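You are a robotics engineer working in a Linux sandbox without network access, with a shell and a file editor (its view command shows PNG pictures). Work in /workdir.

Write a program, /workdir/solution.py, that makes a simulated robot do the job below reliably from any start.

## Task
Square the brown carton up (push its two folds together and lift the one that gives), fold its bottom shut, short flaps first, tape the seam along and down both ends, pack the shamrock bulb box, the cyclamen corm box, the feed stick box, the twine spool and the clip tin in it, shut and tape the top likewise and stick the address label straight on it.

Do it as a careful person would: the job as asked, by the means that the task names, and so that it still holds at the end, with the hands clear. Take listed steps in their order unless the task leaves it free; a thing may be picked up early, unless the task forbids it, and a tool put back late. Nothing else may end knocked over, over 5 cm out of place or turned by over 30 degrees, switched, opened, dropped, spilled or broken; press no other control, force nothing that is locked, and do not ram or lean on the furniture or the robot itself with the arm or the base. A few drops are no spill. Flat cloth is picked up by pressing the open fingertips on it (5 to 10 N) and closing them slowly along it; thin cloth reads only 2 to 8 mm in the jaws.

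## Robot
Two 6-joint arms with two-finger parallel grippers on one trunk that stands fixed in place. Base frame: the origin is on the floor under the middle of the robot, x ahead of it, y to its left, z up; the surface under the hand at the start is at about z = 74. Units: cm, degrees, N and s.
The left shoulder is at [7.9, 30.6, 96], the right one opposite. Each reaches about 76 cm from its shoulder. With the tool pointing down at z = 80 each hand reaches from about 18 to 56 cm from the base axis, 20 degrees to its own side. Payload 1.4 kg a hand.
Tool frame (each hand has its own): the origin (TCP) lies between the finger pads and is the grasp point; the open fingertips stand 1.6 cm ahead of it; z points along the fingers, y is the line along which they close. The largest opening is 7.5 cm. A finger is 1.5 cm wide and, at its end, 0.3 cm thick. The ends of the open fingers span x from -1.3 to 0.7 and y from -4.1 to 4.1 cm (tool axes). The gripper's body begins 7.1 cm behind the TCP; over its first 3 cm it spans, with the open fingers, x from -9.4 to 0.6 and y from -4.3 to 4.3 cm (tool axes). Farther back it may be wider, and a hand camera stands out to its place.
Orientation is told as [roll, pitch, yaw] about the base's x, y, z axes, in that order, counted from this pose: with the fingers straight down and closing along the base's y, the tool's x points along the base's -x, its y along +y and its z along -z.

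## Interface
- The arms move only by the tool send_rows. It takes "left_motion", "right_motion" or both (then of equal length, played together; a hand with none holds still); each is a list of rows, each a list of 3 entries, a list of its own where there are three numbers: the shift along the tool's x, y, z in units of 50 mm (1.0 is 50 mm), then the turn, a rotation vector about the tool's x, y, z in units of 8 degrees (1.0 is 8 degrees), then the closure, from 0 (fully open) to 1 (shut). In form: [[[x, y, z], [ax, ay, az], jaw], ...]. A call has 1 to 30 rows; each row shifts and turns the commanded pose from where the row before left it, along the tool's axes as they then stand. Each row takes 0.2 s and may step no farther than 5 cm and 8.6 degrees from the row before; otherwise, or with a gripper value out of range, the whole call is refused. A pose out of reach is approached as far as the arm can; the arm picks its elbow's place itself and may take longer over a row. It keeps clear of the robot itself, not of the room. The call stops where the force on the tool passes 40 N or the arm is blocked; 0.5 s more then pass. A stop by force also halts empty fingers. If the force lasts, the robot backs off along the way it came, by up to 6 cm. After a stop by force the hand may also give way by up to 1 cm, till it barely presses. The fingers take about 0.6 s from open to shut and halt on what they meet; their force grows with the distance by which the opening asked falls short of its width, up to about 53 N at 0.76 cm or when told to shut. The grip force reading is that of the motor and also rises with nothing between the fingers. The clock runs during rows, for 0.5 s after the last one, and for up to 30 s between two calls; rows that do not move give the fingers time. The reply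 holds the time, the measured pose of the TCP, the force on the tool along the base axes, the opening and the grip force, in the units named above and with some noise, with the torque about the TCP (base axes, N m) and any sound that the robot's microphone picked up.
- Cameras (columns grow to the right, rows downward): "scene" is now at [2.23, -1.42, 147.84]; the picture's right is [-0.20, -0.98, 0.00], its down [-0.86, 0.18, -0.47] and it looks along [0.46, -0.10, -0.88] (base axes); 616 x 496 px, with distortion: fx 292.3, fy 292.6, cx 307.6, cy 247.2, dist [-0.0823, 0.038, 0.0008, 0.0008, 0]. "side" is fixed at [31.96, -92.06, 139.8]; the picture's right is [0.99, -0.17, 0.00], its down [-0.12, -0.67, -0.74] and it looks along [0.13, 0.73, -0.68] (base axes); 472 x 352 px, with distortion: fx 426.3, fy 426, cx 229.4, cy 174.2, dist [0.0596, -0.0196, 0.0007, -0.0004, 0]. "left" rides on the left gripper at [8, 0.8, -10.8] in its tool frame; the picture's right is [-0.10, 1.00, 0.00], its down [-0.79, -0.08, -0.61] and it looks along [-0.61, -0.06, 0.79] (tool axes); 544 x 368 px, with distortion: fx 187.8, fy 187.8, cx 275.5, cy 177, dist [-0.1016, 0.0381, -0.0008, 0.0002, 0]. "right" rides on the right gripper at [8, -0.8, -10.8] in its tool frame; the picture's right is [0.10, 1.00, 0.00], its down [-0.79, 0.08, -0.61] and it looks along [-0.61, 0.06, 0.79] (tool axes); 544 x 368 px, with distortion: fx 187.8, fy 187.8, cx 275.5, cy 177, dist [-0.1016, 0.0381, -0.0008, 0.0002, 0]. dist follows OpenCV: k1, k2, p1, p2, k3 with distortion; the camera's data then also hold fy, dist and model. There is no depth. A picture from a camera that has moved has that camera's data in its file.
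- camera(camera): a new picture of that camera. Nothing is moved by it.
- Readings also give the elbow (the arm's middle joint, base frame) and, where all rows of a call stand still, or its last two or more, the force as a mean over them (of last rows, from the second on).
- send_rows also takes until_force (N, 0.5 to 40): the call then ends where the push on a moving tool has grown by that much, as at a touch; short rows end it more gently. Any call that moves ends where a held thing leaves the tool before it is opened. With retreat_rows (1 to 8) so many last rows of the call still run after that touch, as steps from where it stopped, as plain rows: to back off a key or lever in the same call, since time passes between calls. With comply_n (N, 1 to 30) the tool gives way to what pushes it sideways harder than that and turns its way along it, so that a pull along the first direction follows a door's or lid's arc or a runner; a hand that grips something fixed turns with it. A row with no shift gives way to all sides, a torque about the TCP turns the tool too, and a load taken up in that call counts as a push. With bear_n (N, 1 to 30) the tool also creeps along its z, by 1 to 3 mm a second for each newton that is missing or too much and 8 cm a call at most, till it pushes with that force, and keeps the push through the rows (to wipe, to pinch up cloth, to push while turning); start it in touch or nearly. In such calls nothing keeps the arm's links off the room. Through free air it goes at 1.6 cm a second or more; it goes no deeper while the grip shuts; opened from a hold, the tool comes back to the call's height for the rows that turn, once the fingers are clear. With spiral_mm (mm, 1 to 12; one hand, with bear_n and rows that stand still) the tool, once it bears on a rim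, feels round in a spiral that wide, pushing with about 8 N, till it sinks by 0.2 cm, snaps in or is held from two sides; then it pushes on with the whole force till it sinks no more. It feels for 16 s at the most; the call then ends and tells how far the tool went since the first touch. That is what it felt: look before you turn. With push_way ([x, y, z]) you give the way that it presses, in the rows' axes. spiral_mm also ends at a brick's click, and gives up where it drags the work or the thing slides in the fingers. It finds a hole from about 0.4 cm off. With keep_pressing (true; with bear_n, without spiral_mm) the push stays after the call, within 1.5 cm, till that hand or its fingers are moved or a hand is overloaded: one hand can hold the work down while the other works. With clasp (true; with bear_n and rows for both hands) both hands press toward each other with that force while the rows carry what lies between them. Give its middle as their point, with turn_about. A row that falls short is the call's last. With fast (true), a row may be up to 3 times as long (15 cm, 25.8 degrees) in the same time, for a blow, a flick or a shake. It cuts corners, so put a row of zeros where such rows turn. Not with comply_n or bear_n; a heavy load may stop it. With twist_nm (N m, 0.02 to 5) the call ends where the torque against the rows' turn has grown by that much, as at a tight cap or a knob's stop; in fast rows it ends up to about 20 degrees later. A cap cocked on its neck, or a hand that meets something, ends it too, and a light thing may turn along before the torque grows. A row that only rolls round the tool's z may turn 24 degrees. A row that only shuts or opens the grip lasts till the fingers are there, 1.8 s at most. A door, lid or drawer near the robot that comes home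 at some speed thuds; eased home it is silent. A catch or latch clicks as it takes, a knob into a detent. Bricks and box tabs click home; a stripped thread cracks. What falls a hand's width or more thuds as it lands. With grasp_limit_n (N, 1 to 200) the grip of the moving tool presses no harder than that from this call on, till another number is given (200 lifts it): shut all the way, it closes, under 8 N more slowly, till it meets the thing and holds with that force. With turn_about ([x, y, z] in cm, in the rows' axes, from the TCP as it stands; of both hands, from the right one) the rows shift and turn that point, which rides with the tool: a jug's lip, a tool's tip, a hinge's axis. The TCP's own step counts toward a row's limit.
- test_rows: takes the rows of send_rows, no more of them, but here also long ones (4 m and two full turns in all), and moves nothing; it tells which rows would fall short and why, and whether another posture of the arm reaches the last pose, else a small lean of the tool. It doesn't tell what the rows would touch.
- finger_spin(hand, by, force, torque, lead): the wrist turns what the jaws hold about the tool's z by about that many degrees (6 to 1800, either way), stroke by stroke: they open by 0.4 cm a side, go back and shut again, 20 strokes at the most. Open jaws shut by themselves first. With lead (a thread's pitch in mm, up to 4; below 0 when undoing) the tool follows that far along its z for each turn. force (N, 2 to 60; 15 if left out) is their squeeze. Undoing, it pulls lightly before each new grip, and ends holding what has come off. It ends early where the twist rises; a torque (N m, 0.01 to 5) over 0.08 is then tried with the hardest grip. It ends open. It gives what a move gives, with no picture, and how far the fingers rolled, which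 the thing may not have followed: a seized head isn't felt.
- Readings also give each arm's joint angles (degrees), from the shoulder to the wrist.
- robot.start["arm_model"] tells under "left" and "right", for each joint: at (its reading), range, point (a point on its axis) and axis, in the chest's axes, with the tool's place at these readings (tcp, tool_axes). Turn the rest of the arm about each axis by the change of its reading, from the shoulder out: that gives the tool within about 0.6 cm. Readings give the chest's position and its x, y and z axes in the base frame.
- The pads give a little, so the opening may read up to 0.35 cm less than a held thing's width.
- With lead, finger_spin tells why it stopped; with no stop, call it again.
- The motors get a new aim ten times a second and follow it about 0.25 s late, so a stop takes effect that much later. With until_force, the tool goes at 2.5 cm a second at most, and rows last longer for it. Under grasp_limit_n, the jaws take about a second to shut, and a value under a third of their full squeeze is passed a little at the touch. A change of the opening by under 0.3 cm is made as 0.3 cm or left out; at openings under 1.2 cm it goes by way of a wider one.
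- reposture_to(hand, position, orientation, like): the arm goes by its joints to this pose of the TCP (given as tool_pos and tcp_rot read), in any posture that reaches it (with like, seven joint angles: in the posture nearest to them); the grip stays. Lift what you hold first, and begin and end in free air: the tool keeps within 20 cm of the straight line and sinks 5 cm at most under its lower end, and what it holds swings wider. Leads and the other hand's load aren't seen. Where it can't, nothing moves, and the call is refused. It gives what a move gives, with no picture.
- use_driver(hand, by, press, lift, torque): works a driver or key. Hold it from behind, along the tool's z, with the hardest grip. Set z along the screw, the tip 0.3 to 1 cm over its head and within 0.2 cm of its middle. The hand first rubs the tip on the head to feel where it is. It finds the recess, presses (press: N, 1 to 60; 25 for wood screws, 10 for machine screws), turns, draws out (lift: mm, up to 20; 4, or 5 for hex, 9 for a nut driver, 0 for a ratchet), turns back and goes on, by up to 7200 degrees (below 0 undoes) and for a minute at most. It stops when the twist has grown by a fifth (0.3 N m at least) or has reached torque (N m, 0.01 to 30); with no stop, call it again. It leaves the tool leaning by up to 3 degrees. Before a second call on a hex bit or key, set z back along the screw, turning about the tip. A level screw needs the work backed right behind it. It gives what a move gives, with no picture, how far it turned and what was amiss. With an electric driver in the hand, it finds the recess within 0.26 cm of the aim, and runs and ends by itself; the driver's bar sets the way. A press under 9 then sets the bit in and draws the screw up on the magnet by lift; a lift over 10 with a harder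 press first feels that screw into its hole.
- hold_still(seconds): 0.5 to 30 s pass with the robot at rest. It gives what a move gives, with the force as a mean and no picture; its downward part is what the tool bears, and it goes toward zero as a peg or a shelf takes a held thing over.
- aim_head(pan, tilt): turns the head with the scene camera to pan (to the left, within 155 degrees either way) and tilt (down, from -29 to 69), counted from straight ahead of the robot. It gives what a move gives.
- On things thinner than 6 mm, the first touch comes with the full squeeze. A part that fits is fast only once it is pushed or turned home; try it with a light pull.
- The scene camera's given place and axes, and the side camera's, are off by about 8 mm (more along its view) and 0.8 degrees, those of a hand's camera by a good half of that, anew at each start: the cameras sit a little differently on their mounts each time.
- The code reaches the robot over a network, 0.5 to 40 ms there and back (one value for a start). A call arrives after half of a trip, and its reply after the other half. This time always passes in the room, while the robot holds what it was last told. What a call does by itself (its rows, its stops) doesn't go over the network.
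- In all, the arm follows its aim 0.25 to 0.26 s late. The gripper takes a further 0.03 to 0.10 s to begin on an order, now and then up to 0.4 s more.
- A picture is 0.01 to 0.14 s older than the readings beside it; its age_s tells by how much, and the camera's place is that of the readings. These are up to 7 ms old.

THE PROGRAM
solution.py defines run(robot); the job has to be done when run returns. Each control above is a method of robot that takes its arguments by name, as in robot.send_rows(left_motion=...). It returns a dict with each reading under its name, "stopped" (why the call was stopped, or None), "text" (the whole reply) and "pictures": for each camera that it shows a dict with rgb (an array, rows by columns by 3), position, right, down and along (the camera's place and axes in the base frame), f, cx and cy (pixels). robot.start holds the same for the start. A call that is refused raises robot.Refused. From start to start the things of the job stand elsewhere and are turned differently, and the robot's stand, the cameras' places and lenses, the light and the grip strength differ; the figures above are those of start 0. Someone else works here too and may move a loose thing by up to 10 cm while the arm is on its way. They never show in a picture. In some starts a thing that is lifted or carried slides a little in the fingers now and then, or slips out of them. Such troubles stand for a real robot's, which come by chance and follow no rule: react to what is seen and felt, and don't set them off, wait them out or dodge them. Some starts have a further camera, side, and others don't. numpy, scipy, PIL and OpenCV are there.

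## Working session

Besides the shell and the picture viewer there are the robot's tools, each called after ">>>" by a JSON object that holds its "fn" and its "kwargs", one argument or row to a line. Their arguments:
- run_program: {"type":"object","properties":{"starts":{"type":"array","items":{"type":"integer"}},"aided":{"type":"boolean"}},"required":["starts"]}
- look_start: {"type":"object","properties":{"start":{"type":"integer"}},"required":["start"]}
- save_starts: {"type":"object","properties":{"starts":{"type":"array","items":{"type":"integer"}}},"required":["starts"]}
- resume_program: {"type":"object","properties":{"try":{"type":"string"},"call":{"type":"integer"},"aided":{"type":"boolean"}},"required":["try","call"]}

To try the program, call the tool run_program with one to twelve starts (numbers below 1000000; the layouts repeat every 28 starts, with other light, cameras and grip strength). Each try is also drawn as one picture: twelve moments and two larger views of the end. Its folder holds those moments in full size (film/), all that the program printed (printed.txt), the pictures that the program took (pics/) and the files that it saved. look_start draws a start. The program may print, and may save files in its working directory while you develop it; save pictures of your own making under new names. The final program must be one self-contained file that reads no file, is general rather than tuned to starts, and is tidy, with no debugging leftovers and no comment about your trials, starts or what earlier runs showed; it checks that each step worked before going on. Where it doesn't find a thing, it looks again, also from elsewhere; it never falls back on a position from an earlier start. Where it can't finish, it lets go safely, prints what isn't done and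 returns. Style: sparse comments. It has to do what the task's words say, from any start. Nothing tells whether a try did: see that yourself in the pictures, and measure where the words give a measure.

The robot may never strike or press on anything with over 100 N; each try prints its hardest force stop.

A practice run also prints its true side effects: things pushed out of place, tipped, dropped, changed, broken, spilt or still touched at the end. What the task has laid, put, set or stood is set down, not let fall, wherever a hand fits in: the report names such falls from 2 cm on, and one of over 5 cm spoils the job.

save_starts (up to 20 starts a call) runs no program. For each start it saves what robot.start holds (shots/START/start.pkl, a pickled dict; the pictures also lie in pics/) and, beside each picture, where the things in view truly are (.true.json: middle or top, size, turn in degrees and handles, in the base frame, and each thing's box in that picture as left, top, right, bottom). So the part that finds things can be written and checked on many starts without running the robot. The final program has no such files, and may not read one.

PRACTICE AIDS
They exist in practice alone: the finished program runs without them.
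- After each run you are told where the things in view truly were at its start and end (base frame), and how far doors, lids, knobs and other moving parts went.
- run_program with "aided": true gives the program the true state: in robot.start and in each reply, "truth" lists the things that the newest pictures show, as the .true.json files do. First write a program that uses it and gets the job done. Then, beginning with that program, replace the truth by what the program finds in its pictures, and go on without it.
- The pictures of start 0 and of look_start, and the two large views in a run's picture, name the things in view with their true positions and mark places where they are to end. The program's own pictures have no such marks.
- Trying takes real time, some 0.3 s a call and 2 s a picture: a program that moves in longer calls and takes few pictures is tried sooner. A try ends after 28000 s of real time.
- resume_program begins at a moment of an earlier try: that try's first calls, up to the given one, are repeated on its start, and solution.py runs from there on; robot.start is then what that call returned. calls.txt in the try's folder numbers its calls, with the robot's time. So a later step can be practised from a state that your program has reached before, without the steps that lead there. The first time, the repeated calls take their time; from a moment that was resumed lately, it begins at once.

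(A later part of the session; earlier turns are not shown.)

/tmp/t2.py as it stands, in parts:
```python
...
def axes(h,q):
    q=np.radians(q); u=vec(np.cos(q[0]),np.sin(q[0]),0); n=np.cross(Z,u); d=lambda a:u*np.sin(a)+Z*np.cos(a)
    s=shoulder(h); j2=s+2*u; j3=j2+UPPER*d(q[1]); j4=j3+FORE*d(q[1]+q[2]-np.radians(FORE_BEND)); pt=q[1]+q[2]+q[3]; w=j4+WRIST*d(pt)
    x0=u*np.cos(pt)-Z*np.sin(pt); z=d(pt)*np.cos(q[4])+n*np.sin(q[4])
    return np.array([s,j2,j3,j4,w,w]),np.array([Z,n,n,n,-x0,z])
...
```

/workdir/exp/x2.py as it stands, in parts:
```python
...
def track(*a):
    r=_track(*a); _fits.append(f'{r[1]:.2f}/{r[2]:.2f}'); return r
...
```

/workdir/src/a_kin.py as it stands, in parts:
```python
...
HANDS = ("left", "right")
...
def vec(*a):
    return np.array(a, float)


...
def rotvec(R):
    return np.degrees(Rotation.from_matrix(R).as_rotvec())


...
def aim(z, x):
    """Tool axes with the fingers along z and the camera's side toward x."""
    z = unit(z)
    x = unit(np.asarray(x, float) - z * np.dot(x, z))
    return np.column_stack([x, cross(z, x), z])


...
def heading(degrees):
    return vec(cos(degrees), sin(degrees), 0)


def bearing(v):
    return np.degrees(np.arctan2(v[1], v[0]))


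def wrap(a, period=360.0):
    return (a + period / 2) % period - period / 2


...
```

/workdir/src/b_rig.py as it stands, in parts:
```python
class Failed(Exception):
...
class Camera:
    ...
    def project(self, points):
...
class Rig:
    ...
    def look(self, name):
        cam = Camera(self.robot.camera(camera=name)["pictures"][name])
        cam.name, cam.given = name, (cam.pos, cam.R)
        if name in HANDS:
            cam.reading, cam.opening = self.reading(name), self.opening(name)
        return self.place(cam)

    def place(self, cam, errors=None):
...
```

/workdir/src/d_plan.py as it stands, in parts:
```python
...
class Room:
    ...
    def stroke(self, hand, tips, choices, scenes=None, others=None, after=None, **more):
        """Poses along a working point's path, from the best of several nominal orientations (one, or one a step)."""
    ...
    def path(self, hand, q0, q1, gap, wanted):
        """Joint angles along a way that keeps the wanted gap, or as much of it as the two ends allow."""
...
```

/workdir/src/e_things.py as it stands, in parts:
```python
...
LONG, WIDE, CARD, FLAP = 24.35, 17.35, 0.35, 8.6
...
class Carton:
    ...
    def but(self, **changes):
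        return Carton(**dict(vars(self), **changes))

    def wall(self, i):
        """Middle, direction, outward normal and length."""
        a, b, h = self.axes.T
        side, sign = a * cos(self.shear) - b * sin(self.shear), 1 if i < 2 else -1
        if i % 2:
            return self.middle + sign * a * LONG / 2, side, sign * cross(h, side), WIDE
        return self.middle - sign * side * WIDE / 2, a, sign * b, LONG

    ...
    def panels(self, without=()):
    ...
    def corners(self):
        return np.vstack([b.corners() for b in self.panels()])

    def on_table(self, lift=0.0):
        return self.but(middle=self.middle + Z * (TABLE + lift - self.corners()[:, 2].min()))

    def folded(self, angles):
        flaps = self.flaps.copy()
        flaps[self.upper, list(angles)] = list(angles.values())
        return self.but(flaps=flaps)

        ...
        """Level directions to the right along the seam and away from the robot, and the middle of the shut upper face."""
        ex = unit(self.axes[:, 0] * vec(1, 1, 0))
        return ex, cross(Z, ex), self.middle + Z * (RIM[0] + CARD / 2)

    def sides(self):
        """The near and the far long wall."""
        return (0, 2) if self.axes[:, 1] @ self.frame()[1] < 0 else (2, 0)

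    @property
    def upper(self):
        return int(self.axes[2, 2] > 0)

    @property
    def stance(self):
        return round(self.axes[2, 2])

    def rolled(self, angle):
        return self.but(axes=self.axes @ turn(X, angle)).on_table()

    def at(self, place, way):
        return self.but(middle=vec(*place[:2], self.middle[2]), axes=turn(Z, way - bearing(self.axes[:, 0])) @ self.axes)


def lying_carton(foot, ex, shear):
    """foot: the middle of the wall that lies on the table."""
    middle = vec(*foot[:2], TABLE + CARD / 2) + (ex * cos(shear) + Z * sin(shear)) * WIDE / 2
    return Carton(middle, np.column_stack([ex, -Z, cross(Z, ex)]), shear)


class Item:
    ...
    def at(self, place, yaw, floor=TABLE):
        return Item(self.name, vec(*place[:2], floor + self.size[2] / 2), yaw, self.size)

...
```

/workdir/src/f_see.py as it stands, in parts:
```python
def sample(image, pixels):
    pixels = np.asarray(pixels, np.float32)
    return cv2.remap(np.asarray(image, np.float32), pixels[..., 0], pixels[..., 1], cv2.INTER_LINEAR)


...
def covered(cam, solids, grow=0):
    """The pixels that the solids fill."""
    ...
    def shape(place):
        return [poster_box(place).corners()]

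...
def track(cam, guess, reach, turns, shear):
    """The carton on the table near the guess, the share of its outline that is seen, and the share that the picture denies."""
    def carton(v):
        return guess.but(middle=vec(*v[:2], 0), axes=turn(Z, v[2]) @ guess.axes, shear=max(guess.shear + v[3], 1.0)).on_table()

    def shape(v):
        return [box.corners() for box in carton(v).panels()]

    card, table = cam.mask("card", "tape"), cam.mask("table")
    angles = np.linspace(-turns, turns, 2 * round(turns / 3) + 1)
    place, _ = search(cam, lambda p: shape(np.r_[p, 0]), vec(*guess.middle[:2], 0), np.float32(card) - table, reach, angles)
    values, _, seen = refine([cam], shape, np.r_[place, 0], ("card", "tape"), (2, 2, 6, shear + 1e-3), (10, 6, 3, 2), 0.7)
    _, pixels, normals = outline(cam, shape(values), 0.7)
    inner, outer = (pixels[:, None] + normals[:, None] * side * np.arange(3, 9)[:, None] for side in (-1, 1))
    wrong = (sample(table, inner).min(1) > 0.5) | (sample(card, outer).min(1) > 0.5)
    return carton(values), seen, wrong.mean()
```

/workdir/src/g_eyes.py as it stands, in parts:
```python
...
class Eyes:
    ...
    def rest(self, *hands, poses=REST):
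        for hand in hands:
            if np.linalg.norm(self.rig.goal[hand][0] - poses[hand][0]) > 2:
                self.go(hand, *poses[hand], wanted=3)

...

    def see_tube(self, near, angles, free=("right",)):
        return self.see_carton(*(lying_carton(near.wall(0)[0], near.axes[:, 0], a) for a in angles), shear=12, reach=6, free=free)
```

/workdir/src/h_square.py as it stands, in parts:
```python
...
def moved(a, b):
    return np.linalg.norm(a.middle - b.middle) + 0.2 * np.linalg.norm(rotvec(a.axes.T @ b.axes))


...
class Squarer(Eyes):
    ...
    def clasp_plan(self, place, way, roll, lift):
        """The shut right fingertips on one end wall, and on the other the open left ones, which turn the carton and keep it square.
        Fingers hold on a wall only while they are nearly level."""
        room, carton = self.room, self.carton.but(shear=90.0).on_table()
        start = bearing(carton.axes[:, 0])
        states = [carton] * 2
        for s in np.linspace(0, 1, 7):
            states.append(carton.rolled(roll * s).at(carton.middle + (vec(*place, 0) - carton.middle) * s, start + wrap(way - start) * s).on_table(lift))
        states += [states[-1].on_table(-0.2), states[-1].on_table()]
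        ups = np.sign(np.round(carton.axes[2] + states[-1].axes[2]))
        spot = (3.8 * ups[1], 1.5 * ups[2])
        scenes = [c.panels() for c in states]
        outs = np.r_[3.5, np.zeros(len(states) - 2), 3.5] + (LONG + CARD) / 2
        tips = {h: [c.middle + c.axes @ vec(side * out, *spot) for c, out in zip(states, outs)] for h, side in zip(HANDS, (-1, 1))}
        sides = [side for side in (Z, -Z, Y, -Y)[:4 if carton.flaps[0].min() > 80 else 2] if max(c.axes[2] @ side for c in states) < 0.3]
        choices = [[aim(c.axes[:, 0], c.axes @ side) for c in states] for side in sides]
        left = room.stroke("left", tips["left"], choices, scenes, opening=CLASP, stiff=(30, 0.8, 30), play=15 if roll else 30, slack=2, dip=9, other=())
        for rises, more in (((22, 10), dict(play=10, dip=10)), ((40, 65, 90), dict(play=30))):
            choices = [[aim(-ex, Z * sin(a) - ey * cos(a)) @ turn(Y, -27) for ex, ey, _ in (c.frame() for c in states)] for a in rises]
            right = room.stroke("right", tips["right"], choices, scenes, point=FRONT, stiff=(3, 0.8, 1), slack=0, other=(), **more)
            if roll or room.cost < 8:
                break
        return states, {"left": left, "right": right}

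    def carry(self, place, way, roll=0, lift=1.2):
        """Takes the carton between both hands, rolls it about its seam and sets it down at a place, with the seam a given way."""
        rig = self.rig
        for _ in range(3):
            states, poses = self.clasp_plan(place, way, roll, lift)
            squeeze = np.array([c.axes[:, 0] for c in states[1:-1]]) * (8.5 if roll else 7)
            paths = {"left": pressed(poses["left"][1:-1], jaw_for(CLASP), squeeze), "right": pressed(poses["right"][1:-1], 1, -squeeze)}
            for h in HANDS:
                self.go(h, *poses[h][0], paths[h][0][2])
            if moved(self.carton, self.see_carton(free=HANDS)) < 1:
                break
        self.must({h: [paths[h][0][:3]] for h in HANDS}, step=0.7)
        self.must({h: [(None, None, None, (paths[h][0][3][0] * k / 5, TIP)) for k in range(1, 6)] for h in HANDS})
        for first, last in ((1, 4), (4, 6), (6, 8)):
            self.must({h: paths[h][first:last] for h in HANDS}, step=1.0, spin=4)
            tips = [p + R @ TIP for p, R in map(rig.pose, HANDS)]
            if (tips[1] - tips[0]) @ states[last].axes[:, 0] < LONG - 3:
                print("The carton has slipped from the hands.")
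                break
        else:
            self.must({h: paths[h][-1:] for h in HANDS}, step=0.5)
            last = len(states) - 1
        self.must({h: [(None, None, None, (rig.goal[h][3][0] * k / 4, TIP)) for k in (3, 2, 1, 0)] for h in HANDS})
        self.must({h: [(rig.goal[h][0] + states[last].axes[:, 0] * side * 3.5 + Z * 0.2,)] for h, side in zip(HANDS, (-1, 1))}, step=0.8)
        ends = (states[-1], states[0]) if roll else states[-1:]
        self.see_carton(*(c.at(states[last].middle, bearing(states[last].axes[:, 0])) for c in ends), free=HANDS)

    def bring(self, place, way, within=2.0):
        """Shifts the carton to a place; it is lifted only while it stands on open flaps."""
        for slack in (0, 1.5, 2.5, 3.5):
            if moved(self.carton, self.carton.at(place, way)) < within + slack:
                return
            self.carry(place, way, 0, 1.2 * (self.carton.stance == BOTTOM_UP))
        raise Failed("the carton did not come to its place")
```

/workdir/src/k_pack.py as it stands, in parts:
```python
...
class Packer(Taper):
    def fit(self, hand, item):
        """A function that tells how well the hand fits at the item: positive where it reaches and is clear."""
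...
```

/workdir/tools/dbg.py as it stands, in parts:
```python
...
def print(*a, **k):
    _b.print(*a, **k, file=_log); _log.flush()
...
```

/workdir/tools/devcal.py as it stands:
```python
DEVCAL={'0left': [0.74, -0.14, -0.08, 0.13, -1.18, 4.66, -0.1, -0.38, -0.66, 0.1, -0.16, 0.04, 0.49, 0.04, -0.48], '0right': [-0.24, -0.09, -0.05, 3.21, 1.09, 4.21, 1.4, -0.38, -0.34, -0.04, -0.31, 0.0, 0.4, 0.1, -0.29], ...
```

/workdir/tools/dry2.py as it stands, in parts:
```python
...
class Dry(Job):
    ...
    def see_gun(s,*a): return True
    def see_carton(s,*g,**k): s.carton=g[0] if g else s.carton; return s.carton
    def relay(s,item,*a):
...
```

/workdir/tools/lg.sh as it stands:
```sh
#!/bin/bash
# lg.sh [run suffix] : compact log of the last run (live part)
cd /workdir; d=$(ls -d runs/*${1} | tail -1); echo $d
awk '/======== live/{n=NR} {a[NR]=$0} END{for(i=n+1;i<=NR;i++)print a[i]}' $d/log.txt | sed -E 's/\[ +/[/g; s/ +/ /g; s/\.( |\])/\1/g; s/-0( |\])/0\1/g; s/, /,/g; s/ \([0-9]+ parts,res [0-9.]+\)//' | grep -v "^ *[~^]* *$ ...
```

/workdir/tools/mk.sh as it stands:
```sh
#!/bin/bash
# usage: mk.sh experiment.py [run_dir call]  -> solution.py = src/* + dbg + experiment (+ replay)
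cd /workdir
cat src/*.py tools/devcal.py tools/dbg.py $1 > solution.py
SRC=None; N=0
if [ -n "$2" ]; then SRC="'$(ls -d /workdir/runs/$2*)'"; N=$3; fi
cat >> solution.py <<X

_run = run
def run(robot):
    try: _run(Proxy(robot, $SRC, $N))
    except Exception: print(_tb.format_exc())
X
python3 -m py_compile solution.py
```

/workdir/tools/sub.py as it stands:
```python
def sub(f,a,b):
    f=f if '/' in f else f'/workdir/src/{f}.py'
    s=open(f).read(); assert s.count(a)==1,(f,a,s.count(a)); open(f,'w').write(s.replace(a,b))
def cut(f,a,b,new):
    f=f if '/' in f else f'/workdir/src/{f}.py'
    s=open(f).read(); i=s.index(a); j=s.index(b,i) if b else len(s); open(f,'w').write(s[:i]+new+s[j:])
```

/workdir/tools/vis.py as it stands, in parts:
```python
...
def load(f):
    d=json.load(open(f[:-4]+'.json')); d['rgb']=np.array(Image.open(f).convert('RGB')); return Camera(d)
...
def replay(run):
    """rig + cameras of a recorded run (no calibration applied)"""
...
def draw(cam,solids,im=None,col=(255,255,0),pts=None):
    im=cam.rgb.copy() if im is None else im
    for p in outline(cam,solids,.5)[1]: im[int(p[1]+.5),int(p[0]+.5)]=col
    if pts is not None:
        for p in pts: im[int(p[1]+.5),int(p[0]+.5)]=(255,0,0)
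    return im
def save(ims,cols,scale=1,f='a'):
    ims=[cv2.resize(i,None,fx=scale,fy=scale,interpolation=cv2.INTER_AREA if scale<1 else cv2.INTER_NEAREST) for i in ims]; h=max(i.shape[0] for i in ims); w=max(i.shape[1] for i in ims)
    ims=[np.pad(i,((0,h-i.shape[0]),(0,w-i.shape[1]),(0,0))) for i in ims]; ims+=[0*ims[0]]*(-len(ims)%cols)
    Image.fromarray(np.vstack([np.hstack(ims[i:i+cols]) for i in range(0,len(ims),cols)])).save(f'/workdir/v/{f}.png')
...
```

```bash
cd /workdir && W=420 tools/lg.sh | grep -v " go<" | grep "#10[5-9]"; python3 tools/rollfit.py 094 "range(106,109)"
```

```text
#105 SEE carry<stand carton [46.9 -17.2 82.9] way -89.2 shear 90 fits 0.76/0.03
#106 262s carry<stand | l p[48 -3.2 85.8] e[2.6 0.1 -0.9] a180 F[2 0 -1] o5.31 | r p[45.7 -31.6 86.2] e[0.3 -0.3 -0.6] a43 F[0 -3 1] o0.0
#107 263s carry<stand | l p[50.1 -3.4 85.8] e[4.6 -0.1 -0.9] a180 F[-3 9 2] o5.31 | r p[45.5 -31.2 86.6] e[0 0.1 -0.1] a44 F[2 -13 -2] o0.0
 >> #108 stopped in row 10 (left hand): the arm was blocked (hand on something outside); the commanded pose is now the measured one the left wrist leant on something,up to 32 N | stopped in row 10 (left hand): the arm was blocked (hand on something outside); the commanded pose is now the measured one
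#108 266s carry<stand | l p[51.5 -3.5 87.4] e[4 -0.3 -7.1] a160 F[0 2 -2] o5.31 | r p[52.1 -30.4 91.9] e[5 0.8 -2.7] a44 F[0 -2 0] o0.0
106 mid[46.9 -17.  82.9] roll 0 way -89 tilt -0 sh87 n10 | l tip[-12.2 -2.9  1.4] z[1.  -0.  0.06] x[0.1 -0. -1. ] | r tip[13.2 -2.7 -1. ] z[-0.89 0.4  0.21] x[-0.5 -0.8 -0.4]
107 mid[47.3 -16.9 82.9] roll -0 way -98 tilt -0 sh90 n10 | l tip[-12.2 -2.9  1.3] z[0.95 0.  0.3 ] x[0.3 0. -1. ] | r tip[12.9 -3.2 0.4] z[-0.92 0.38 0.08] x[-0.4 -0.8 -0.5]
108 mid[50.6 -18.5 83.5] roll 0 way -90 tilt -4 sh109 n10 | l tip[-13.7 -3.1  0.9] z[0.98 -0.19 0.11] x[0.1 -0.2 -1. ] | r tip[9.8 -8.6 2. ] z[-0.88 0.42 0.21] x[-0.5 -0.8 -0.4]
```

View /workdir/runs/094_start4/film/11_266s.png

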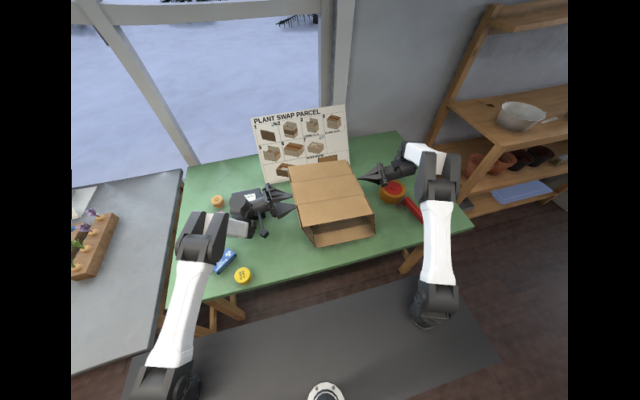

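```bash
cd /workdir && tools/mk.sh exp/job.py 085 89 && echo ok
```

```text
ok
```

>>> {"fn": "resume_program", "kwargs": {
  "try": "085_start4",
  "call": 89,
  "aided": true
}}

```text
start 4: the program ran to its end; ended at 307 s after 42 calls; force stops 0; side effects: none; picture: runs/095_start4/film.png
truly, at the start (base frame, cm): brown carton middle [49.5, -6.5, 74.2], turned -90.0 degrees; shamrock bulb box middle [50.2, 33.1, 76.0], turned 86.0 degrees; brown carton inside top [45.0, -6.5, 82.8], turned -90.0 degrees; cyclamen corm box middle [58.4, 27.0, 76.0], turned 121.0 degrees; feed stick box middle [41.2, 25.3, 75.2], turned 130.0 degrees; twine spool middle [69.4, 27.5, 75.9], turned 145.0 degrees; clip tin middle [39.6, 13.8, 75.5], turned -174.0 degrees; address label middle [59.0, 14.0, 81.5], turned -90.0 degrees; brown carton front bottom flap middle [40.1, -6.5, 74.2], turned to 0.0 degrees (shut 90.0, open 0.0); brown carton left bottom flap middle [40.5, -3.0, 74.9], turned to 0.0 degrees (shut 90.0, open 0.0); brown carton back bottom flap middle [40.1, -23.5, 75.2], turned to 0.0 degrees (shut 90.0, open 0.0); brown carton left wall middle [49.5, -3.0, 74.9], turned to 2.0 degrees (shut 90.0, open 0.0); brown carton right bottom flap middle [40.5, -27.0, 74.5], turned to -0.0 degrees (shut 90.0, open 0.0); brown carton back wall middle [49.5, -23.5, 75.2], turned to 178.0 degrees (shut 90.0, open 0.0); spider plantlet middle [49.9, 73.3, 79.8], turned 90.0 degrees; brown carton right wall middle [49.5, -27.0, 74.5], turned to 2.0 degrees (shut 90.0, open 0.0)
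truly, at the end (base frame, cm): brown carton middle [32.6, -18.0, 87.6], turned -68.0 degrees; shamrock bulb box middle [50.2, 33.1, 76.0], turned 86.0 degrees; brown carton inside top [40.6, -14.7, 92.1], turned -68.0 degrees; cyclamen corm box middle [58.4, 27.0, 76.0], turned 121.0 degrees; feed stick box middle [41.2, 25.3, 75.2], turned 130.0 degrees; twine spool middle [69.4, 27.5, 75.9], turned 145.0 degrees; clip tin middle [33.6, 18.4, 75.5], turned 6.0 degrees; address label middle [59.0, 14.0, 81.5], turned -90.0 degrees; brown carton right bottom flap middle [45.7, -28.3, 96.6], turned to -0.0 degrees (shut 90.0, open 0.0); brown carton front bottom flap middle [32.6, -18.0, 97.0], turned to 0.3 degrees (shut 90.0, open 0.0); brown carton right wall middle [45.7, -28.3, 87.6], turned to 74.0 degrees (shut 90.0, open 0.0); red tape gun middle [50.4, -49.1, 76.9], turned 10.0 degrees; brown carton right top flap middle [45.7, -28.3, 78.7], turned to -0.0 degrees (shut 90.0, open 0.0); brown carton front top flap middle [32.6, -17.9, 78.3], turned to 0.9 degrees (shut 90.0, open 0.0); spider plantlet middle [49.9, 73.3, 79.8], turned 90.0 degrees; brown carton back bottom flap middle [49.8, -16.1, 97.0], turned to 0.0 degrees (shut 90.0, open 0.0)
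truly, parts that move: brown carton front bottom flap turns from 90 (shut) to 0 (open) degrees: 0 at the start, 0 to 0.3 on the way, 0.3 at the end; brown carton left bottom flap turns from 90 (shut) to 0 (open) degrees: 0 at the start, 0 to 0 on the way, 0 at the end; brown carton back bottom flap turns from 90 (shut) to 0 (open) degrees: 0 at the start, 0 to 0 on the way, 0 at the end; brown carton left wall turns from 90 (shut) to 0 (open) degrees: 2 at the start, 2 to 89.2 on the way, 74 at the end; brown carton right bottom flap turns from 90 (shut) to 0 (open) degrees: -0 at the start, -0 to -0 on the way, -0 at the end; brown carton back wall turns from 90 (shut) to 0 (open) degrees: 178 at the start, 90.8 to 178 on the way, 106 at the end; brown carton right wall turns from 90 (shut) to 0 (open) degrees: 2 at the start, 2 to 89.2 on the way, 74 at the end; brown carton right top flap turns from 90 (shut) to 0 (open) degrees: -0 at the start, -0 to -0 on the way, -0 at the end
```

```bash
cd /workdir && W=170 tools/lg.sh | grep -v " go<" | grep "SEE\|STEP\|>>\|carton\|Fail\|Error\|line" | cut -c1-170 | tail -60
```

```text
=== STEP 2 folding the bottom at call 89 clock 228 cpu 0
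#93 SEE carry<bring carton [49.2 -13.8 82.9] way -87.8 shear 89 fits 0.76/0.06
 carton [49.1 -13.5 82.9] moved[-0.1 0.3 0 ] turned[0 0 0] shear 88 flaps [[0,0,0,0],[0,0,0,1]]
#102 SEE carry<bring carton [46.6 -16.9 82.9] way -92.9 shear 90 fits 0.79/0.02
 carton [46.5 -16.6 82.9] moved[0 0.4 0 ] turned[0 0 0] shear 88 flaps [[0,0,0,0],[0,0,0,1]]
#105 SEE carry<stand carton [46.6 -16.9 82.9] way -92.9 shear 90 fits 0.79/0.02
 carton [46.6 -16.6 82.9] moved[0 0.4 0 ] turned[0 0 0] shear 88 flaps [[0,0,0,0],[0,0,0,1]]
#114 SEE carry<stand carton [48 -17.7 87.7] way -95.9 shear 90 fits 0.59/0.07 0.42/0.18
 carton [46.2 -16.8 87.6] moved[-1.8 0.8 -0.1] turned[0 0 9] shear 83 flaps [[0,0,0,0],[0,0,0,1]]
#117 SEE carry<bring carton [48.1 -17.7 87.7] way -96.0 shear 90 fits 0.59/0.07
 carton [46.2 -16.9 87.6] moved[-1.9 0.8 -0.1] turned[0 0 9] shear 83 flaps [[0,0,0,0],[0,0,0,1]]
 File "solution.py",line 2160,in run
 File "solution.py",line 2155,in run
 File "solution.py",line 1880,in fold_bottom
 File "solution.py",line 1345,in bring
 self.carry(place,way,0,1.2 * (self.carton.stance == BOTTOM_UP))
 File "solution.py",line 1338,in carry
 self.see_carton(*(c.at(states[last].middle,bearing(states[last].axes[:,0])) for c in ends),free=HANDS)
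 File "solution.py",line 2113,in _w
 File "solution.py",line 1103,in see_carton
 raise Failed("the carton does not stand as it should")
<run_path>.Failed: the carton does not stand as it should
```

```bash
cd /workdir && W=170 tools/lg.sh | grep -v " go<" | grep "#1[012][0-9] [0-9]\|slipped" | tail -17; python3 tools/rollfit.py 095 "[106,107,108,109,110,111,112,113,118,119,120,121,122,123,124]" 2>&1 | tail -16
```

```text
#101 254s carry<bring | l p[47.2 0.4 86.4] e[0 0 -0.3] a1 F[1 0 -1] o5.22 | r p[45.9 -34.6 86.8] e[0.2 0 0.1] a0 F[-1 3 1] o0.0
#106 259s carry<stand | l p[45.8 -2.8 87.2] e[-0.1 0.2 0.5] a1 F[-1 2 1] o5.22 | r p[44.4 -31.2 86.5] e[0.2 -0.2 -0.2] a0 F[1 -3 -1] o0.0
#107 261s carry<stand | l p[45.7 -3 87.3] e[-0.2 0 0.6] a1 F[-3 10 2] o5.22 | r p[44.4 -31 86.7] e[0.1 0 0 ] a0 F[-1 -8 -1] o0.0
#108 264s carry<stand | l p[47.2 -3.1 93.5] e[-0.7 -0.1 -1.1] a3 F[-2 9 2] o5.22 | r p[46.5 -31 94.5] e[0.1 0 -0.1] a1 F[2 -9 -3] o0.0
#109 266s carry<stand | l p[48.6 -3.4 94.9] e[-1 -0.3 -0.5] a2 F[-3 8 2] o5.22 | r p[48.5 -31.3 95.7] e[0.1 -0.2 0.2] a0 F[0 -6 -1] o0.0
#110 268s carry<stand | l p[49.8 -3.5 91.2] e[-1 -0.3 0 ] a2 F[-5 9 1] o5.22 | r p[49.9 -31.4 91.2] e[0.2 -0.2 0 ] a1 F[-3 -2 1] o0.0
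#111 270s carry<stand | l p[49.8 -3.5 89.2] e[-1 -0.3 0.3] a2 F[-2 7 2] o5.22 | r p[50.1 -31.4 89.3] e[0.4 -0.2 0.3] a1 F[-1 -4 1] o0.0
#112 271s carry<stand | l p[50.3 -3.1 89.2] e[-0.4 0.1 0.3] a1 F[-1 1 2] o5.22 | r p[50 -31.6 88.9] e[0.3 -0.4 -0.1] a1 F[0 1 -1] o0.0
#113 273s carry<stand | l p[50.8 0.2 89 ] e[-0.1 -0.1 -0.1] a1 F[4 0 -4] o5.22 | r p[49.7 -34.6 89.4] e[0.2 0.1 0.2] a0 F[-1 1 1] o0.0
#118 281s carry<bring | l p[49.4 -3.5 89.8] e[0 0.3 0.4] a0 F[-1 0 1] o5.22 | r p[46.6 -32 89.2] e[0.1 -0.3 -0.1] a0 F[0 1 -1] o0.0
#119 283s carry<bring | l p[48.6 -4.1 89.9] e[-0.8 -0.3 0.5] a2 F[-1 6 0] o5.22 | r p[46.7 -31.7 89.2] e[0.3 0 -0.1] a0 F[2 -5 -2] o0.0
#120 285s carry<bring | l p[45.4 -4 90 ] e[-1.3 -0.5 -0.4] a3 F[2 3 -2] o5.22 | r p[46.3 -31.4 90.3] e[0.1 0.1 -0.2] a1 F[0 -2 -1] o0.0
#121 286s carry<bring | l p[42.6 -3.8 89.9] e[-1.3 -0.5 -0.5] a3 F[0 4 0] o5.22 | r p[46.1 -31 90.3] e[0.1 0.3 -0.2] a1 F[3 -4 -2] o0.0
#122 287s carry<bring | l p[40.1 -3.7 90.5] e[-1 -0.4 0 ] a3 F[-1 5 2] o5.22 | r p[45.8 -30.5 90.5] e[0 0.4 0 ] a1 F[2 -4 0] o0.0
#123 289s carry<bring | l p[40 -3.7 89.6] e[-1.1 -0.5 0.5] a3 F[-4 6 4] o5.22 | r p[45.8 -30.5 89.2] e[0.1 0.4 0.2] a1 F[2 -4 1] o0.0
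#124 290s carry<bring | l p[40.6 -3.3 89.2] e[-0.5 0 0.2] a1 F[-1 -1 0] o5.22 | r p[45.9 -30.9 89.1] e[0.1 0 0.1] a0 F[-3 3 2] o0.0
#125 292s carry<bring | l p[40.3 0.2 89 ] e[-0.2 0 -0.2] a0 F[1 0 -2] o5.22 | r p[46.5 -34.2 89.2] e[0.1 0.1 0 ] a3 F[-2 3 1] o0.0
106 mid[46.6 -16.6 82.9] roll -0 way -93 tilt -0 sh88 n10 | l tip[-12.2 -4.3 -1.5] z[1.  0.01 -0.08] x[0.1 -0.  1. ] | r tip[13.3 -3.4 -0.7] z[-0.88 0.17 0.44] x[-0.5 -0.3 -0.8]
107 mid[46.6 -16.6 83. ] roll -0 way -93 tilt 0 sh88 n10 | l tip[-11.9 -4.4 -1.7] z[1.  0.02 -0.08] x[0.1 -0.  1. ] | r tip[13.1 -3.4 -0.7] z[-0.89 0.17 0.43] x[-0.5 -0.3 -0.8]
108 mid[45.9 -16.6 89.8] roll -33 way -90 tilt 5 sh83 n9 | l tip[-11.5 -4.5 -1.7] z[0.99 0.11 -0.03] x[0. -0. 1.] | r tip[13.4 -3.6 -0.6] z[-0.87 -0.18 0.45] x[-0.5 0.1 -0.9]
109 mid[45.8 -16.8 92.1] roll -62 way -88 tilt 4 sh83 n9 | l tip[-11.5 -4.4 -1.7] z[0.99 0.12 0. ] x[0. -0. 1.] | r tip[13.4 -3.8 -0.7] z[-0.86 -0.39 0.33] x[-0.5 0.5 -0.7]
110 mid[46. -16.9 89.8] roll -90 way -87 tilt 1 sh83 n9 | l tip[-11.5 -4.4 -1.7] z[0.99 0.12 0.05] x[-0. -0. 1.] | r tip[13.4 -4. -0.8] z[-0.84 -0.52 0.16] x[-0.5 0.8 -0.3]
111 mid[46. -16.9 87.9] roll -90 way -86 tilt 1 sh82 n9 | l tip[-11.5 -4.4 -1.6] z[0.99 0.13 -0.05] x[0. 0. 1.] | r tip[13.4 -3.9 -0.9] z[-0.84 -0.52 0.16] x[-0.5 0.8 -0.3]
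112 mid[46.2 -16.8 87.7] roll -90 way -87 tilt 0 sh83 n9 | l tip[-11.9 -4.7 -1.6] z[0.99 0.1 -0.07] x[0.1 0. 1. ] | r tip[13.6 -3.9 -0.9] z[-0.84 -0.51 0.18] x[-0.5 0.8 -0.3]
113 mid[46.2 -16.8 87.6] roll -90 way -87 tilt 0 sh83 n9 | l tip[-15.3 -5.3 -1.5] z[0.99 0.08 -0.06] x[0.1 0. 1. ] | r tip[16.6 -3.4 -1.5] z[-0.85 -0.5  0.17] x[-0.5 0.8 -0.3]
118 mid[46.3 -17.  87.6] roll -90 way -87 tilt 0 sh82 n9 | l tip[-11.8 -3.6 -1.9] z[0.98 0.14 0.13] x[-0.1 -0.  1. ] | r tip[13.7 -0.6 -1.3] z[-0.8 -0.57 0.17] x[-0.6 0.7 -0.3]
119 mid[45.9 -17.2 87.7] roll -90 way -85 tilt -0 sh77 n9 | l tip[-11.4 -3.5 -2. ] z[0.97 0.22 0.12] x[-0.1 -0.  1. ] | r tip[13.2 -0.6 -1.3] z[-0.78 -0.6  0.18] x[-0.6 0.7 -0.3]
120 mid[44.1 -17.2 88.4] roll -90 way -79 tilt 2 sh74 n9 | l tip[-11.2 -3.5 -2. ] z[0.96 0.26 0.07] x[-0.1 0.  1. ] | r tip[13.2 -0.4 -1.2] z[-0.75 -0.64 0.16] x[-0.7 0.7 -0.3]
121 mid[42.5 -17.1 88.3] roll -90 way -73 tilt 2 sh74 n9 | l tip[-11.1 -3.6 -1.9] z[0.96 0.27 0.05] x[-0.1 0.  1. ] | r tip[13.1 -0.4 -1.3] z[-0.76 -0.63 0.18] x[-0.6 0.7 -0.3]
122 mid[41.2 -17.  88.7] roll -88 way -68 tilt 1 sh74 n9 | l tip[-11.2 -3.6 -1.8] z[0.97 0.25 0.02] x[-0. 0. 1.] | r tip[13.1 -0.4 -1.2] z[-0.76 -0.62 0.19] x[-0.6 0.7 -0.4]
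123 mid[41.1 -17.  87.7] roll -90 way -68 tilt 0 sh74 n9 | l tip[-11.2 -3.5 -1.9] z[0.97 0.25 0.01] x[-0. -0. 1.] | r tip[13.1 -0.3 -1.3] z[-0.76 -0.62 0.18] x[-0.6 0.7 -0.3]
124 mid[41.2 -17.  87.6] roll -90 way -68 tilt 0 sh74 n9 | l tip[-11.4 -4.2 -1.5] z[0.97 0.23 0.02] x[-0. -0. 1.] | r tip[13.4 -0.2 -1.2] z[-0.76 -0.63 0.17] x[-0.6 0.7 -0.3]
```

```bash
cd /workdir && python3 - <<'E'
import sys; sys.path.insert(0,'tools')
from sub import *
cut('h_square','        room, carton = self.room, self.carton.but(shear=90.0)','        left = room.stroke("left", tips["left"]','''        room, carton = self.room, self.carton
        start = bearing(carton.axes[:, 0])
        square = 92 + np.clip(0.5 * (90 - carton.shear), -6, 6) if carton.limp else 90.0
        states = [carton] * 2
        for s in np.linspace(0, 1, 7):
            state = carton.but(shear=carton.shear + (square - carton.shear) * min(2 * s, 1)).rolled(roll * s)
            states.append(state.at(carton.middle + (vec(*place, 0) - carton.middle) * s, start + wrap(way - start) * s).on_table(lift))
        states += [states[-1].on_table(-0.2), states[-1].on_table()]
        ups = np.sign(np.round(carton.axes[2] + states[-1].axes[2]))
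        scenes = [c.panels() for c in states]
        outs = np.r_[3.5, np.zeros(len(states) - 2), 3.5] + CARD / 2
        tips = {h: [c.wall(i)[0] - c.wall(i)[1] * 3.8 * ups[1] + c.axes[:, 2] * 1.5 * ups[2] + c.wall(i)[2] * out for c, out in zip(states, outs)]
                for h, i in zip(HANDS, (3, 1))}
        sides = [side for side in (Z, -Z, Y, -Y)[:2 if carton.limp else 4] if max(c.axes[2] @ side for c in states) < 0.3]
        choices = [[aim(-c.wall(3)[2], c.axes @ side) for c in states] for side in sides]
''')
sub('h_square','''        self.see_carton(*(c.at(states[last].middle, bearing(states[last].axes[:, 0])) for c in ends), free=HANDS)''',
'''        self.see_carton(*(c.but(shear=90.0).at(states[last].middle, bearing(states[last].axes[:, 0])) for c in ends), free=HANDS)''')
sub('h_square','''    return np.linalg.norm(a.middle - b.middle) + 0.2 * np.linalg.norm(rotvec(a.axes.T @ b.axes))''','''    return np.linalg.norm(a.middle - b.middle) + 0.2 * np.linalg.norm(rotvec(a.axes.T @ b.axes)) + 0.15 * abs(a.shear - b.shear)''')
sub('h_square','''self.carton.at(place, way)) < within + slack:''','''self.carton.at(place, way)) < within + slack and abs(self.carton.shear - 90) < 4 + slack:''')
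sub('e_things','''    @property
    def stance''','''    @property
    def limp(self):
        """The tube can shear until the short flaps are folded."""
        return not self.flaps.any()

    @property
    def stance''')
cut('g_eyes','    def see_carton','    def see_tube','''    def see_carton(self, *guesses, reach=4.0, free=()):
        """Measures the carton where it is expected; failing that, farther round and with the free hands out of the view."""
        guesses = guesses or [self.carton]
        self.carton = guesses[0]
        for attempt, (far, turns) in enumerate(((reach, 14), (13, 35), (20, 60))):
            if attempt == 2:
                self.rest(*free)
            cam = self.rig.look("scene")
            shears = [c.but(shear=c.shear + more) for c in guesses for more in (0, -25, 20)[:3 if attempt and c.limp and c.shear > 70 else 1]]
            carton, seen, wrong = max((track(cam, c, far, turns, 12 * (c.limp and c.shear > 5)) for c in shears), key=lambda fit: fit[1] - 3 * fit[2])
            if seen > 0.3 and wrong < 0.12:
                self.carton = carton
                return carton
        raise Failed("the carton does not stand as it should")

''')
sub('g_eyes','for a in angles), shear=12, reach=6, free=free)','for a in angles), reach=6, free=free)')
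E
grep -n "see_tube" src/*.py | cut -c1-170
```

```text
src/g_eyes.py:140:    def see_tube(self, near, angles, free=("right",)):
src/h_square.py:134:            seen = self.see_tube(there, (18, 2))
src/h_square.py:142:        return self.see_tube(self.carton, (88, 58, 28), HANDS).shear > 72
```

```bash
cd /workdir && sed -i 's/see_tube(there, (18, 2))/see_tube(there, (18, 6))/' src/h_square.py && tools/mk.sh exp/job.py 085 89 && cat > tools/sum.sh <<'E'
#!/bin/bash
# sum.sh [suffix] [tail] : looks, steps, sounds and failures of a run
cd /workdir; W=${W:-150} tools/lg.sh $1 | grep "^runs\|SEE\|STEP\|DONE\|>>\|^ carton\|Fail\|Error\|line [0-9]\|^[A-Z!]" | sed -E 's/ (moved|turned)\[[^]]*\]//g; s/File "solution.py",//' | tail -${2:-60}
E
chmod +x tools/sum.sh
```

```text
(no output)
```

>>> {"fn": "resume_program", "kwargs": {
  "try": "085_start4",
  "call": 89,
  "aided": true
}}

```text
start 4: the program ran to its end; ended at 310 s after 43 calls; force stops 0; side effects: none; picture: runs/096_start4/film.png
truly, at the start (base frame, cm): brown carton middle [49.5, -6.5, 74.2], turned -90.0 degrees; shamrock bulb box middle [50.2, 33.1, 76.0], turned 86.0 degrees; brown carton inside top [45.0, -6.5, 82.8], turned -90.0 degrees; cyclamen corm box middle [58.4, 27.0, 76.0], turned 121.0 degrees; feed stick box middle [41.2, 25.3, 75.2], turned 130.0 degrees; twine spool middle [69.4, 27.5, 75.9], turned 145.0 degrees; clip tin middle [39.6, 13.8, 75.5], turned -174.0 degrees; address label middle [59.0, 14.0, 81.5], turned -90.0 degrees; brown carton front bottom flap middle [40.1, -6.5, 74.2], turned to 0.0 degrees (shut 90.0, open 0.0); brown carton left bottom flap middle [40.5, -3.0, 74.9], turned to 0.0 degrees (shut 90.0, open 0.0); brown carton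 back bottom flap middle [40.1, -23.5, 75.2], turned to 0.0 degrees (shut 90.0, open 0.0); brown carton left wall middle [49.5, -3.0, 74.9], turned to 2.0 degrees (shut 90.0, open 0.0); brown carton right bottom flap middle [40.5, -27.0, 74.5], turned to -0.0 degrees (shut 90.0, open 0.0); brown carton back wall middle [49.5, -23.5, 75.2], turned to 178.0 degrees (shut 90.0, open 0.0); spider plantlet middle [49.9, 73.3, 79.8], turned 90.0 degrees; brown carton right wall middle [49.5, -27.0, 74.5], turned to 2.0 degrees (shut 90.0, open 0.0)
truly, at the end (base frame, cm): brown carton middle [35.2, -18.5, 87.6], turned -80.0 degrees; shamrock bulb box middle [50.2, 33.1, 76.0], turned 86.0 degrees; brown carton inside top [43.7, -17.0, 92.1], turned -80.0 degrees; cyclamen corm box middle [58.4, 27.0, 76.0], turned 121.0 degrees; feed stick box middle [41.2, 25.3, 75.2], turned 130.0 degrees; twine spool middle [69.4, 27.5, 75.9], turned 145.0 degrees; clip tin middle [33.6, 18.4, 75.5], turned 6.0 degrees; address label middle [59.0, 14.0, 81.5], turned -90.0 degrees; brown carton right bottom flap middle [45.8, -28.7, 96.6], turned to -0.0 degrees (shut 90.0, open 0.0); brown carton right wall middle [45.8, -28.7, 87.6], turned to 91.8 degrees (shut 90.0, open 0.0); brown carton front bottom flap middle [35.2, -18.5, 97.0], turned to 0.3 degrees (shut 90.0, open 0.0); red tape gun middle [50.4, -49.1, 76.9], turned 10.0 degrees; brown carton right top flap middle [45.8, -28.7, 78.7], turned to -0.0 degrees (shut 90.0, open 0.0); brown carton front top flap middle [35.2, -18.5, 78.3], turned to 0.6 degrees (shut 90.0, open 0.0); spider plantlet middle [49.9, 73.3, 79.8], turned 90.0 degrees
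truly, parts that move: brown carton front bottom flap turns from 90 (shut) to 0 (open) degrees: 0 at the start, 0 to 0.3 on the way, 0.3 at the end; brown carton left bottom flap turns from 90 (shut) to 0 (open) degrees: 0 at the start, 0 to 0 on the way, 0 at the end; brown carton back bottom flap turns from 90 (shut) to 0 (open) degrees: 0 at the start, 0 to 0 on the way, 0 at the end; brown carton left wall turns from 90 (shut) to 0 (open) degrees: 2 at the start, 2 to 92.1 on the way, 91.8 at the end; brown carton right bottom flap turns from 90 (shut) to 0 (open) degrees: -0 at the start, -0 to -0 on the way, -0 at the end; brown carton back wall turns from 90 (shut) to 0 (open) degrees: 178 at the start, 87.9 to 178 on the way, 88.2 at the end; brown carton right wall turns from 90 (shut) to 0 (open) degrees: 2 at the start, 2 to 92.1 on the way, 91.8 at the end; brown carton right top flap turns from 90 (shut) to 0 (open) degrees: -0 at the start, -0 to -0 on the way, -0 at the end
```

```bash
cd /workdir && tools/sum.sh "" 70
```

```text
runs/096_start4
=== STEP 2 folding the bottom at call 89 clock 228 cpu 0
#93 SEE carry<bring carton [49.2 -13.7 82.9] way -87.8 shear 89 fits 0.74/0.06
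 carton [49.1 -13.5 82.9] shear 88 flaps [[0,0,0,0],[0,0,0,1]]
#102 SEE carry<bring carton [46.5 -17.3 82.9] way -92.1 shear 89 fits 0.77/0.03
 carton [46.5 -17 82.9] shear 88 flaps [[0,0,0,0],[0,0,0,1]]
#106 SEE carry<stand carton [46.5 -17.3 82.9] way -92.3 shear 89 fits 0.78/0.03
 carton [46.5 -17.1 82.9] shear 88 flaps [[0,0,0,0],[0,0,0,1]]
#115 SEE carry<stand carton [46.2 -17.3 87.7] way -88.2 shear 88 fits 0.74/0.04 0.53/0.23
 carton [46.4 -16.9 87.6] shear 89 flaps [[0,0,0,0],[0,0,0,1]]
#118 SEE carry<bring carton [46.2 -17.3 87.7] way -88.3 shear 88 fits 0.75/0.04
 carton [46.4 -16.9 87.6] shear 89 flaps [[0,0,0,0],[0,0,0,1]]
Traceback (most recent call last):
<run_path>.Failed: the carton does not stand as it should
```

```bash
cd /workdir && sed -n 1,60p tools/vis.py | cut -c1-200; ls runs/096_start4/pics | tail -8
```

```text
import json,sys,glob,pickle
import numpy as np, cv2
from PIL import Image, ImageDraw
for _f in sorted(glob.glob('/workdir/src/*.py')): exec(open(_f).read())
np.set_printoptions(precision=2,suppress=True,linewidth=200)
def load(f):
    d=json.load(open(f[:-4]+'.json')); d['rgb']=np.array(Image.open(f).convert('RGB')); return Camera(d)
def tri(obs):
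    A=np.zeros((3,3));b=np.zeros(3)
    for c,px in obs:
        d=unit(c.rays(np.array(px,float))); M=np.eye(3)-np.outer(d,d); A+=M;b+=M@c.pos
    p=np.linalg.solve(A,b)
    return p,[np.round(c.project(p)-px,1) for c,px in obs]
def ortho(c,o,ex,ey,w,h,res=0.1):
    u,v=np.meshgrid(np.arange(0,w,res),np.arange(0,h,res))
    px=c.project(o+u[...,None]*ex+v[...,None]*ey).astype(np.float32)
    return cv2.remap(c.rgb,px[...,0],px[...,1],cv2.INTER_CUBIC)
def records(run):
    out=[]
    with open(sorted(glob.glob(f'/workdir/runs/{run}*'))[0]+'/rec.pkl','rb') as f:
        while True:
            try: out.append(pickle.load(f))
            except EOFError: break
    return out
def cam_of(rec,name=None):
    P=rec[2]['pictures']; d=dict(P[name] if name else list(P.values())[0]); d['rgb']=cv2.imdecode(d['rgb'],1); return Camera(d)
def thing(rec,name):
    for t in rec[2].get('truth',[]):
        if t['name']==name: return t
def pose_of(rec,h): return np.array(rec[2][h+'_tool_pos']),rpy(*rec[2][h+'_tcp_rot'])
def replay(run):
    """rig + cameras of a recorded run (no calibration applied)"""
    rs=records(run)
    class FR: start=dict(rs[0][2])
    rig=Rig(FR()); cams=[]
    for i,r in enumerate(rs[1:],1):
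        if r[0]=='camera':
            name=r[1]['camera']; c=cam_of(r); c.name,c.given,c.truth,c.n=name,(c.pos,c.R),{t['name']:t for t in r[2].get('truth',[])},i
            if name in HANDS: c.reading,c.opening=rig.reading(name),rig.opening(name)
            cams.append(c)
        elif 'left_tool_pos' in r[2]: rig.last=r[2]
    return rig,cams
def draw(cam,solids,im=None,col=(255,255,0),pts=None):
    im=cam.rgb.copy() if im is None else im
    for p in outline(cam,solids,.5)[1]: im[int(p[1]+.5),int(p[0]+.5)]=col
    if pts is not None:
        for p in pts: im[int(p[1]+.5),int(p[0]+.5)]=(255,0,0)
    return im
def save(ims,cols,scale=1,f='a'):
    ims=[cv2.resize(i,None,fx=scale,fy=scale,interpolation=cv2.INTER_AREA if scale<1 else cv2.INTER_NEAREST) for i in ims]; h=max(i.shape[0] for i in ims); w=max(i.shape[1] for i in ims)
    ims=[np.pad(i,((0,h-i.shape[0]),(0,w-i.shape[1]),(0,0))) for i in ims]; ims+=[0*ims[0]]*(-len(ims)%cols)
    Image.fromarray(np.vstack([np.hstack(ims[i:i+cols]) for i in range(0,len(ims),cols)])).save(f'/workdir/v/{f}.png')
def calibrated(run):
    rig,cams=replay(run); sc=cams[0]; tb=find_table(sc); fl=find_flat(sc)
    use=[sc]+[c for c in cams if c.name=='left'][:6]+[c for c in cams if c.name=='right'][:6]
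    tb,fl=calibrate(rig,[sc],tb,fl,(8,4,3))
    if len(use)>1: tb,fl=calibrate(rig,use,tb,fl,(30,20,10,5,3))
    for c in cams: rig.place(c)
    return rig,cams,tb,fl
sys.path.insert(0,'/workdir/tools'); from layouts import layout
150_scene.json
150_scene.png
159_scene.json
159_scene.png
160_scene.json
160_scene.png
164_scene.json
164_scene.png
```

```bash
cd /workdir && cat >> tools/vis.py <<'E'
def state_of(run):
    f=sorted(glob.glob(f'/workdir/runs/{run}*/state*.pkl'),key=lambda f:int(f.split('state')[-1][:-4]))[-1]; return pickle.load(open(f,'rb'))
def placed(run):
    """cameras of a run with the run's own calibration"""
    rig,cams=replay(run); st=state_of(run); rig.head_error=st['rig']['head_error']
    for h in HANDS: rig.arms[h].errors=st['rig']['arms'][h]['errors']
    return rig,[rig.place(c) for c in cams]
def crop(cam,im,p,r=110):
    u,v=cam.project(np.array(p,float)).astype(int); return im[max(v-r,0):v+r,max(u-r,0):u+r]
E
cat > /tmp/t.py <<'E'
exec(open('/workdir/tools/vis.py').read())
rig,cams=placed('096'); ims=[]
g=lying_carton(vec(44,-17,74),heading(-80),90).rolled(-90).at(vec(43.5,-17),-80)
for c in cams[-3:]:
    k,seen,wrong=track(c,g,4,14,12); print(c.n,k.middle,bearing(k.axes[:,0]),k.shear,seen,wrong)
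    ims.append(crop(c,draw(c,[b.corners() for b in k.panels()]),k.middle))
save(ims[::2],2,2)
E
python3 /tmp/t.py
```

```text
127 [ 43.46 -17.11  87.7 ] -79.43592343102355 91.06501810453847 0.6550632911392406 0.20253164556962025
128 [ 43.48 -17.11  87.7 ] -79.44464889953923 91.01281960531983 0.6550632911392406 0.1962025316455696
132 [ 43.47 -17.09  87.7 ] -79.55319698256392 91.00052892065008 0.6518987341772152 0.2120253164556962
```

View /workdir/v/a.png

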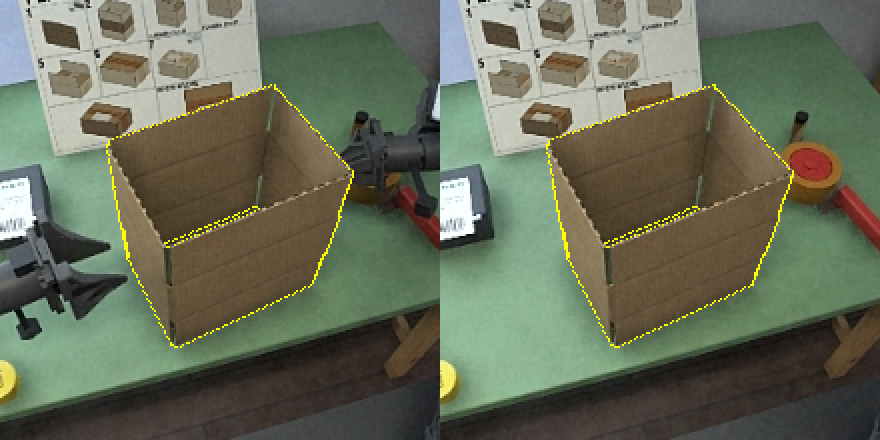

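```bash
cd /workdir && python3 - <<'E'
import sys; sys.path.insert(0,'tools')
from sub import *
sub('f_see','''    wrong = (sample(table, inner).min(1) > 0.5) | (sample(card, outer).min(1) > 0.5)
''','''    body = covered(cam, shape(values))
    wrong = (sample(table & body, inner).min(1) > 0.5) | (sample(card & ~body, outer).min(1) > 0.5)
''')
E
python3 /tmp/t.py; tools/mk.sh exp/job.py 096 118
```

```text
127 [ 43.46 -17.11  87.7 ] -79.43592343102355 91.06501810453847 0.6550632911392406 0.06645569620253164
128 [ 43.48 -17.11  87.7 ] -79.44464889953923 91.01281960531983 0.6550632911392406 0.06329113924050633
132 [ 43.47 -17.09  87.7 ] -79.55319698256392 91.00052892065008 0.6518987341772152 0.07911392405063292
```

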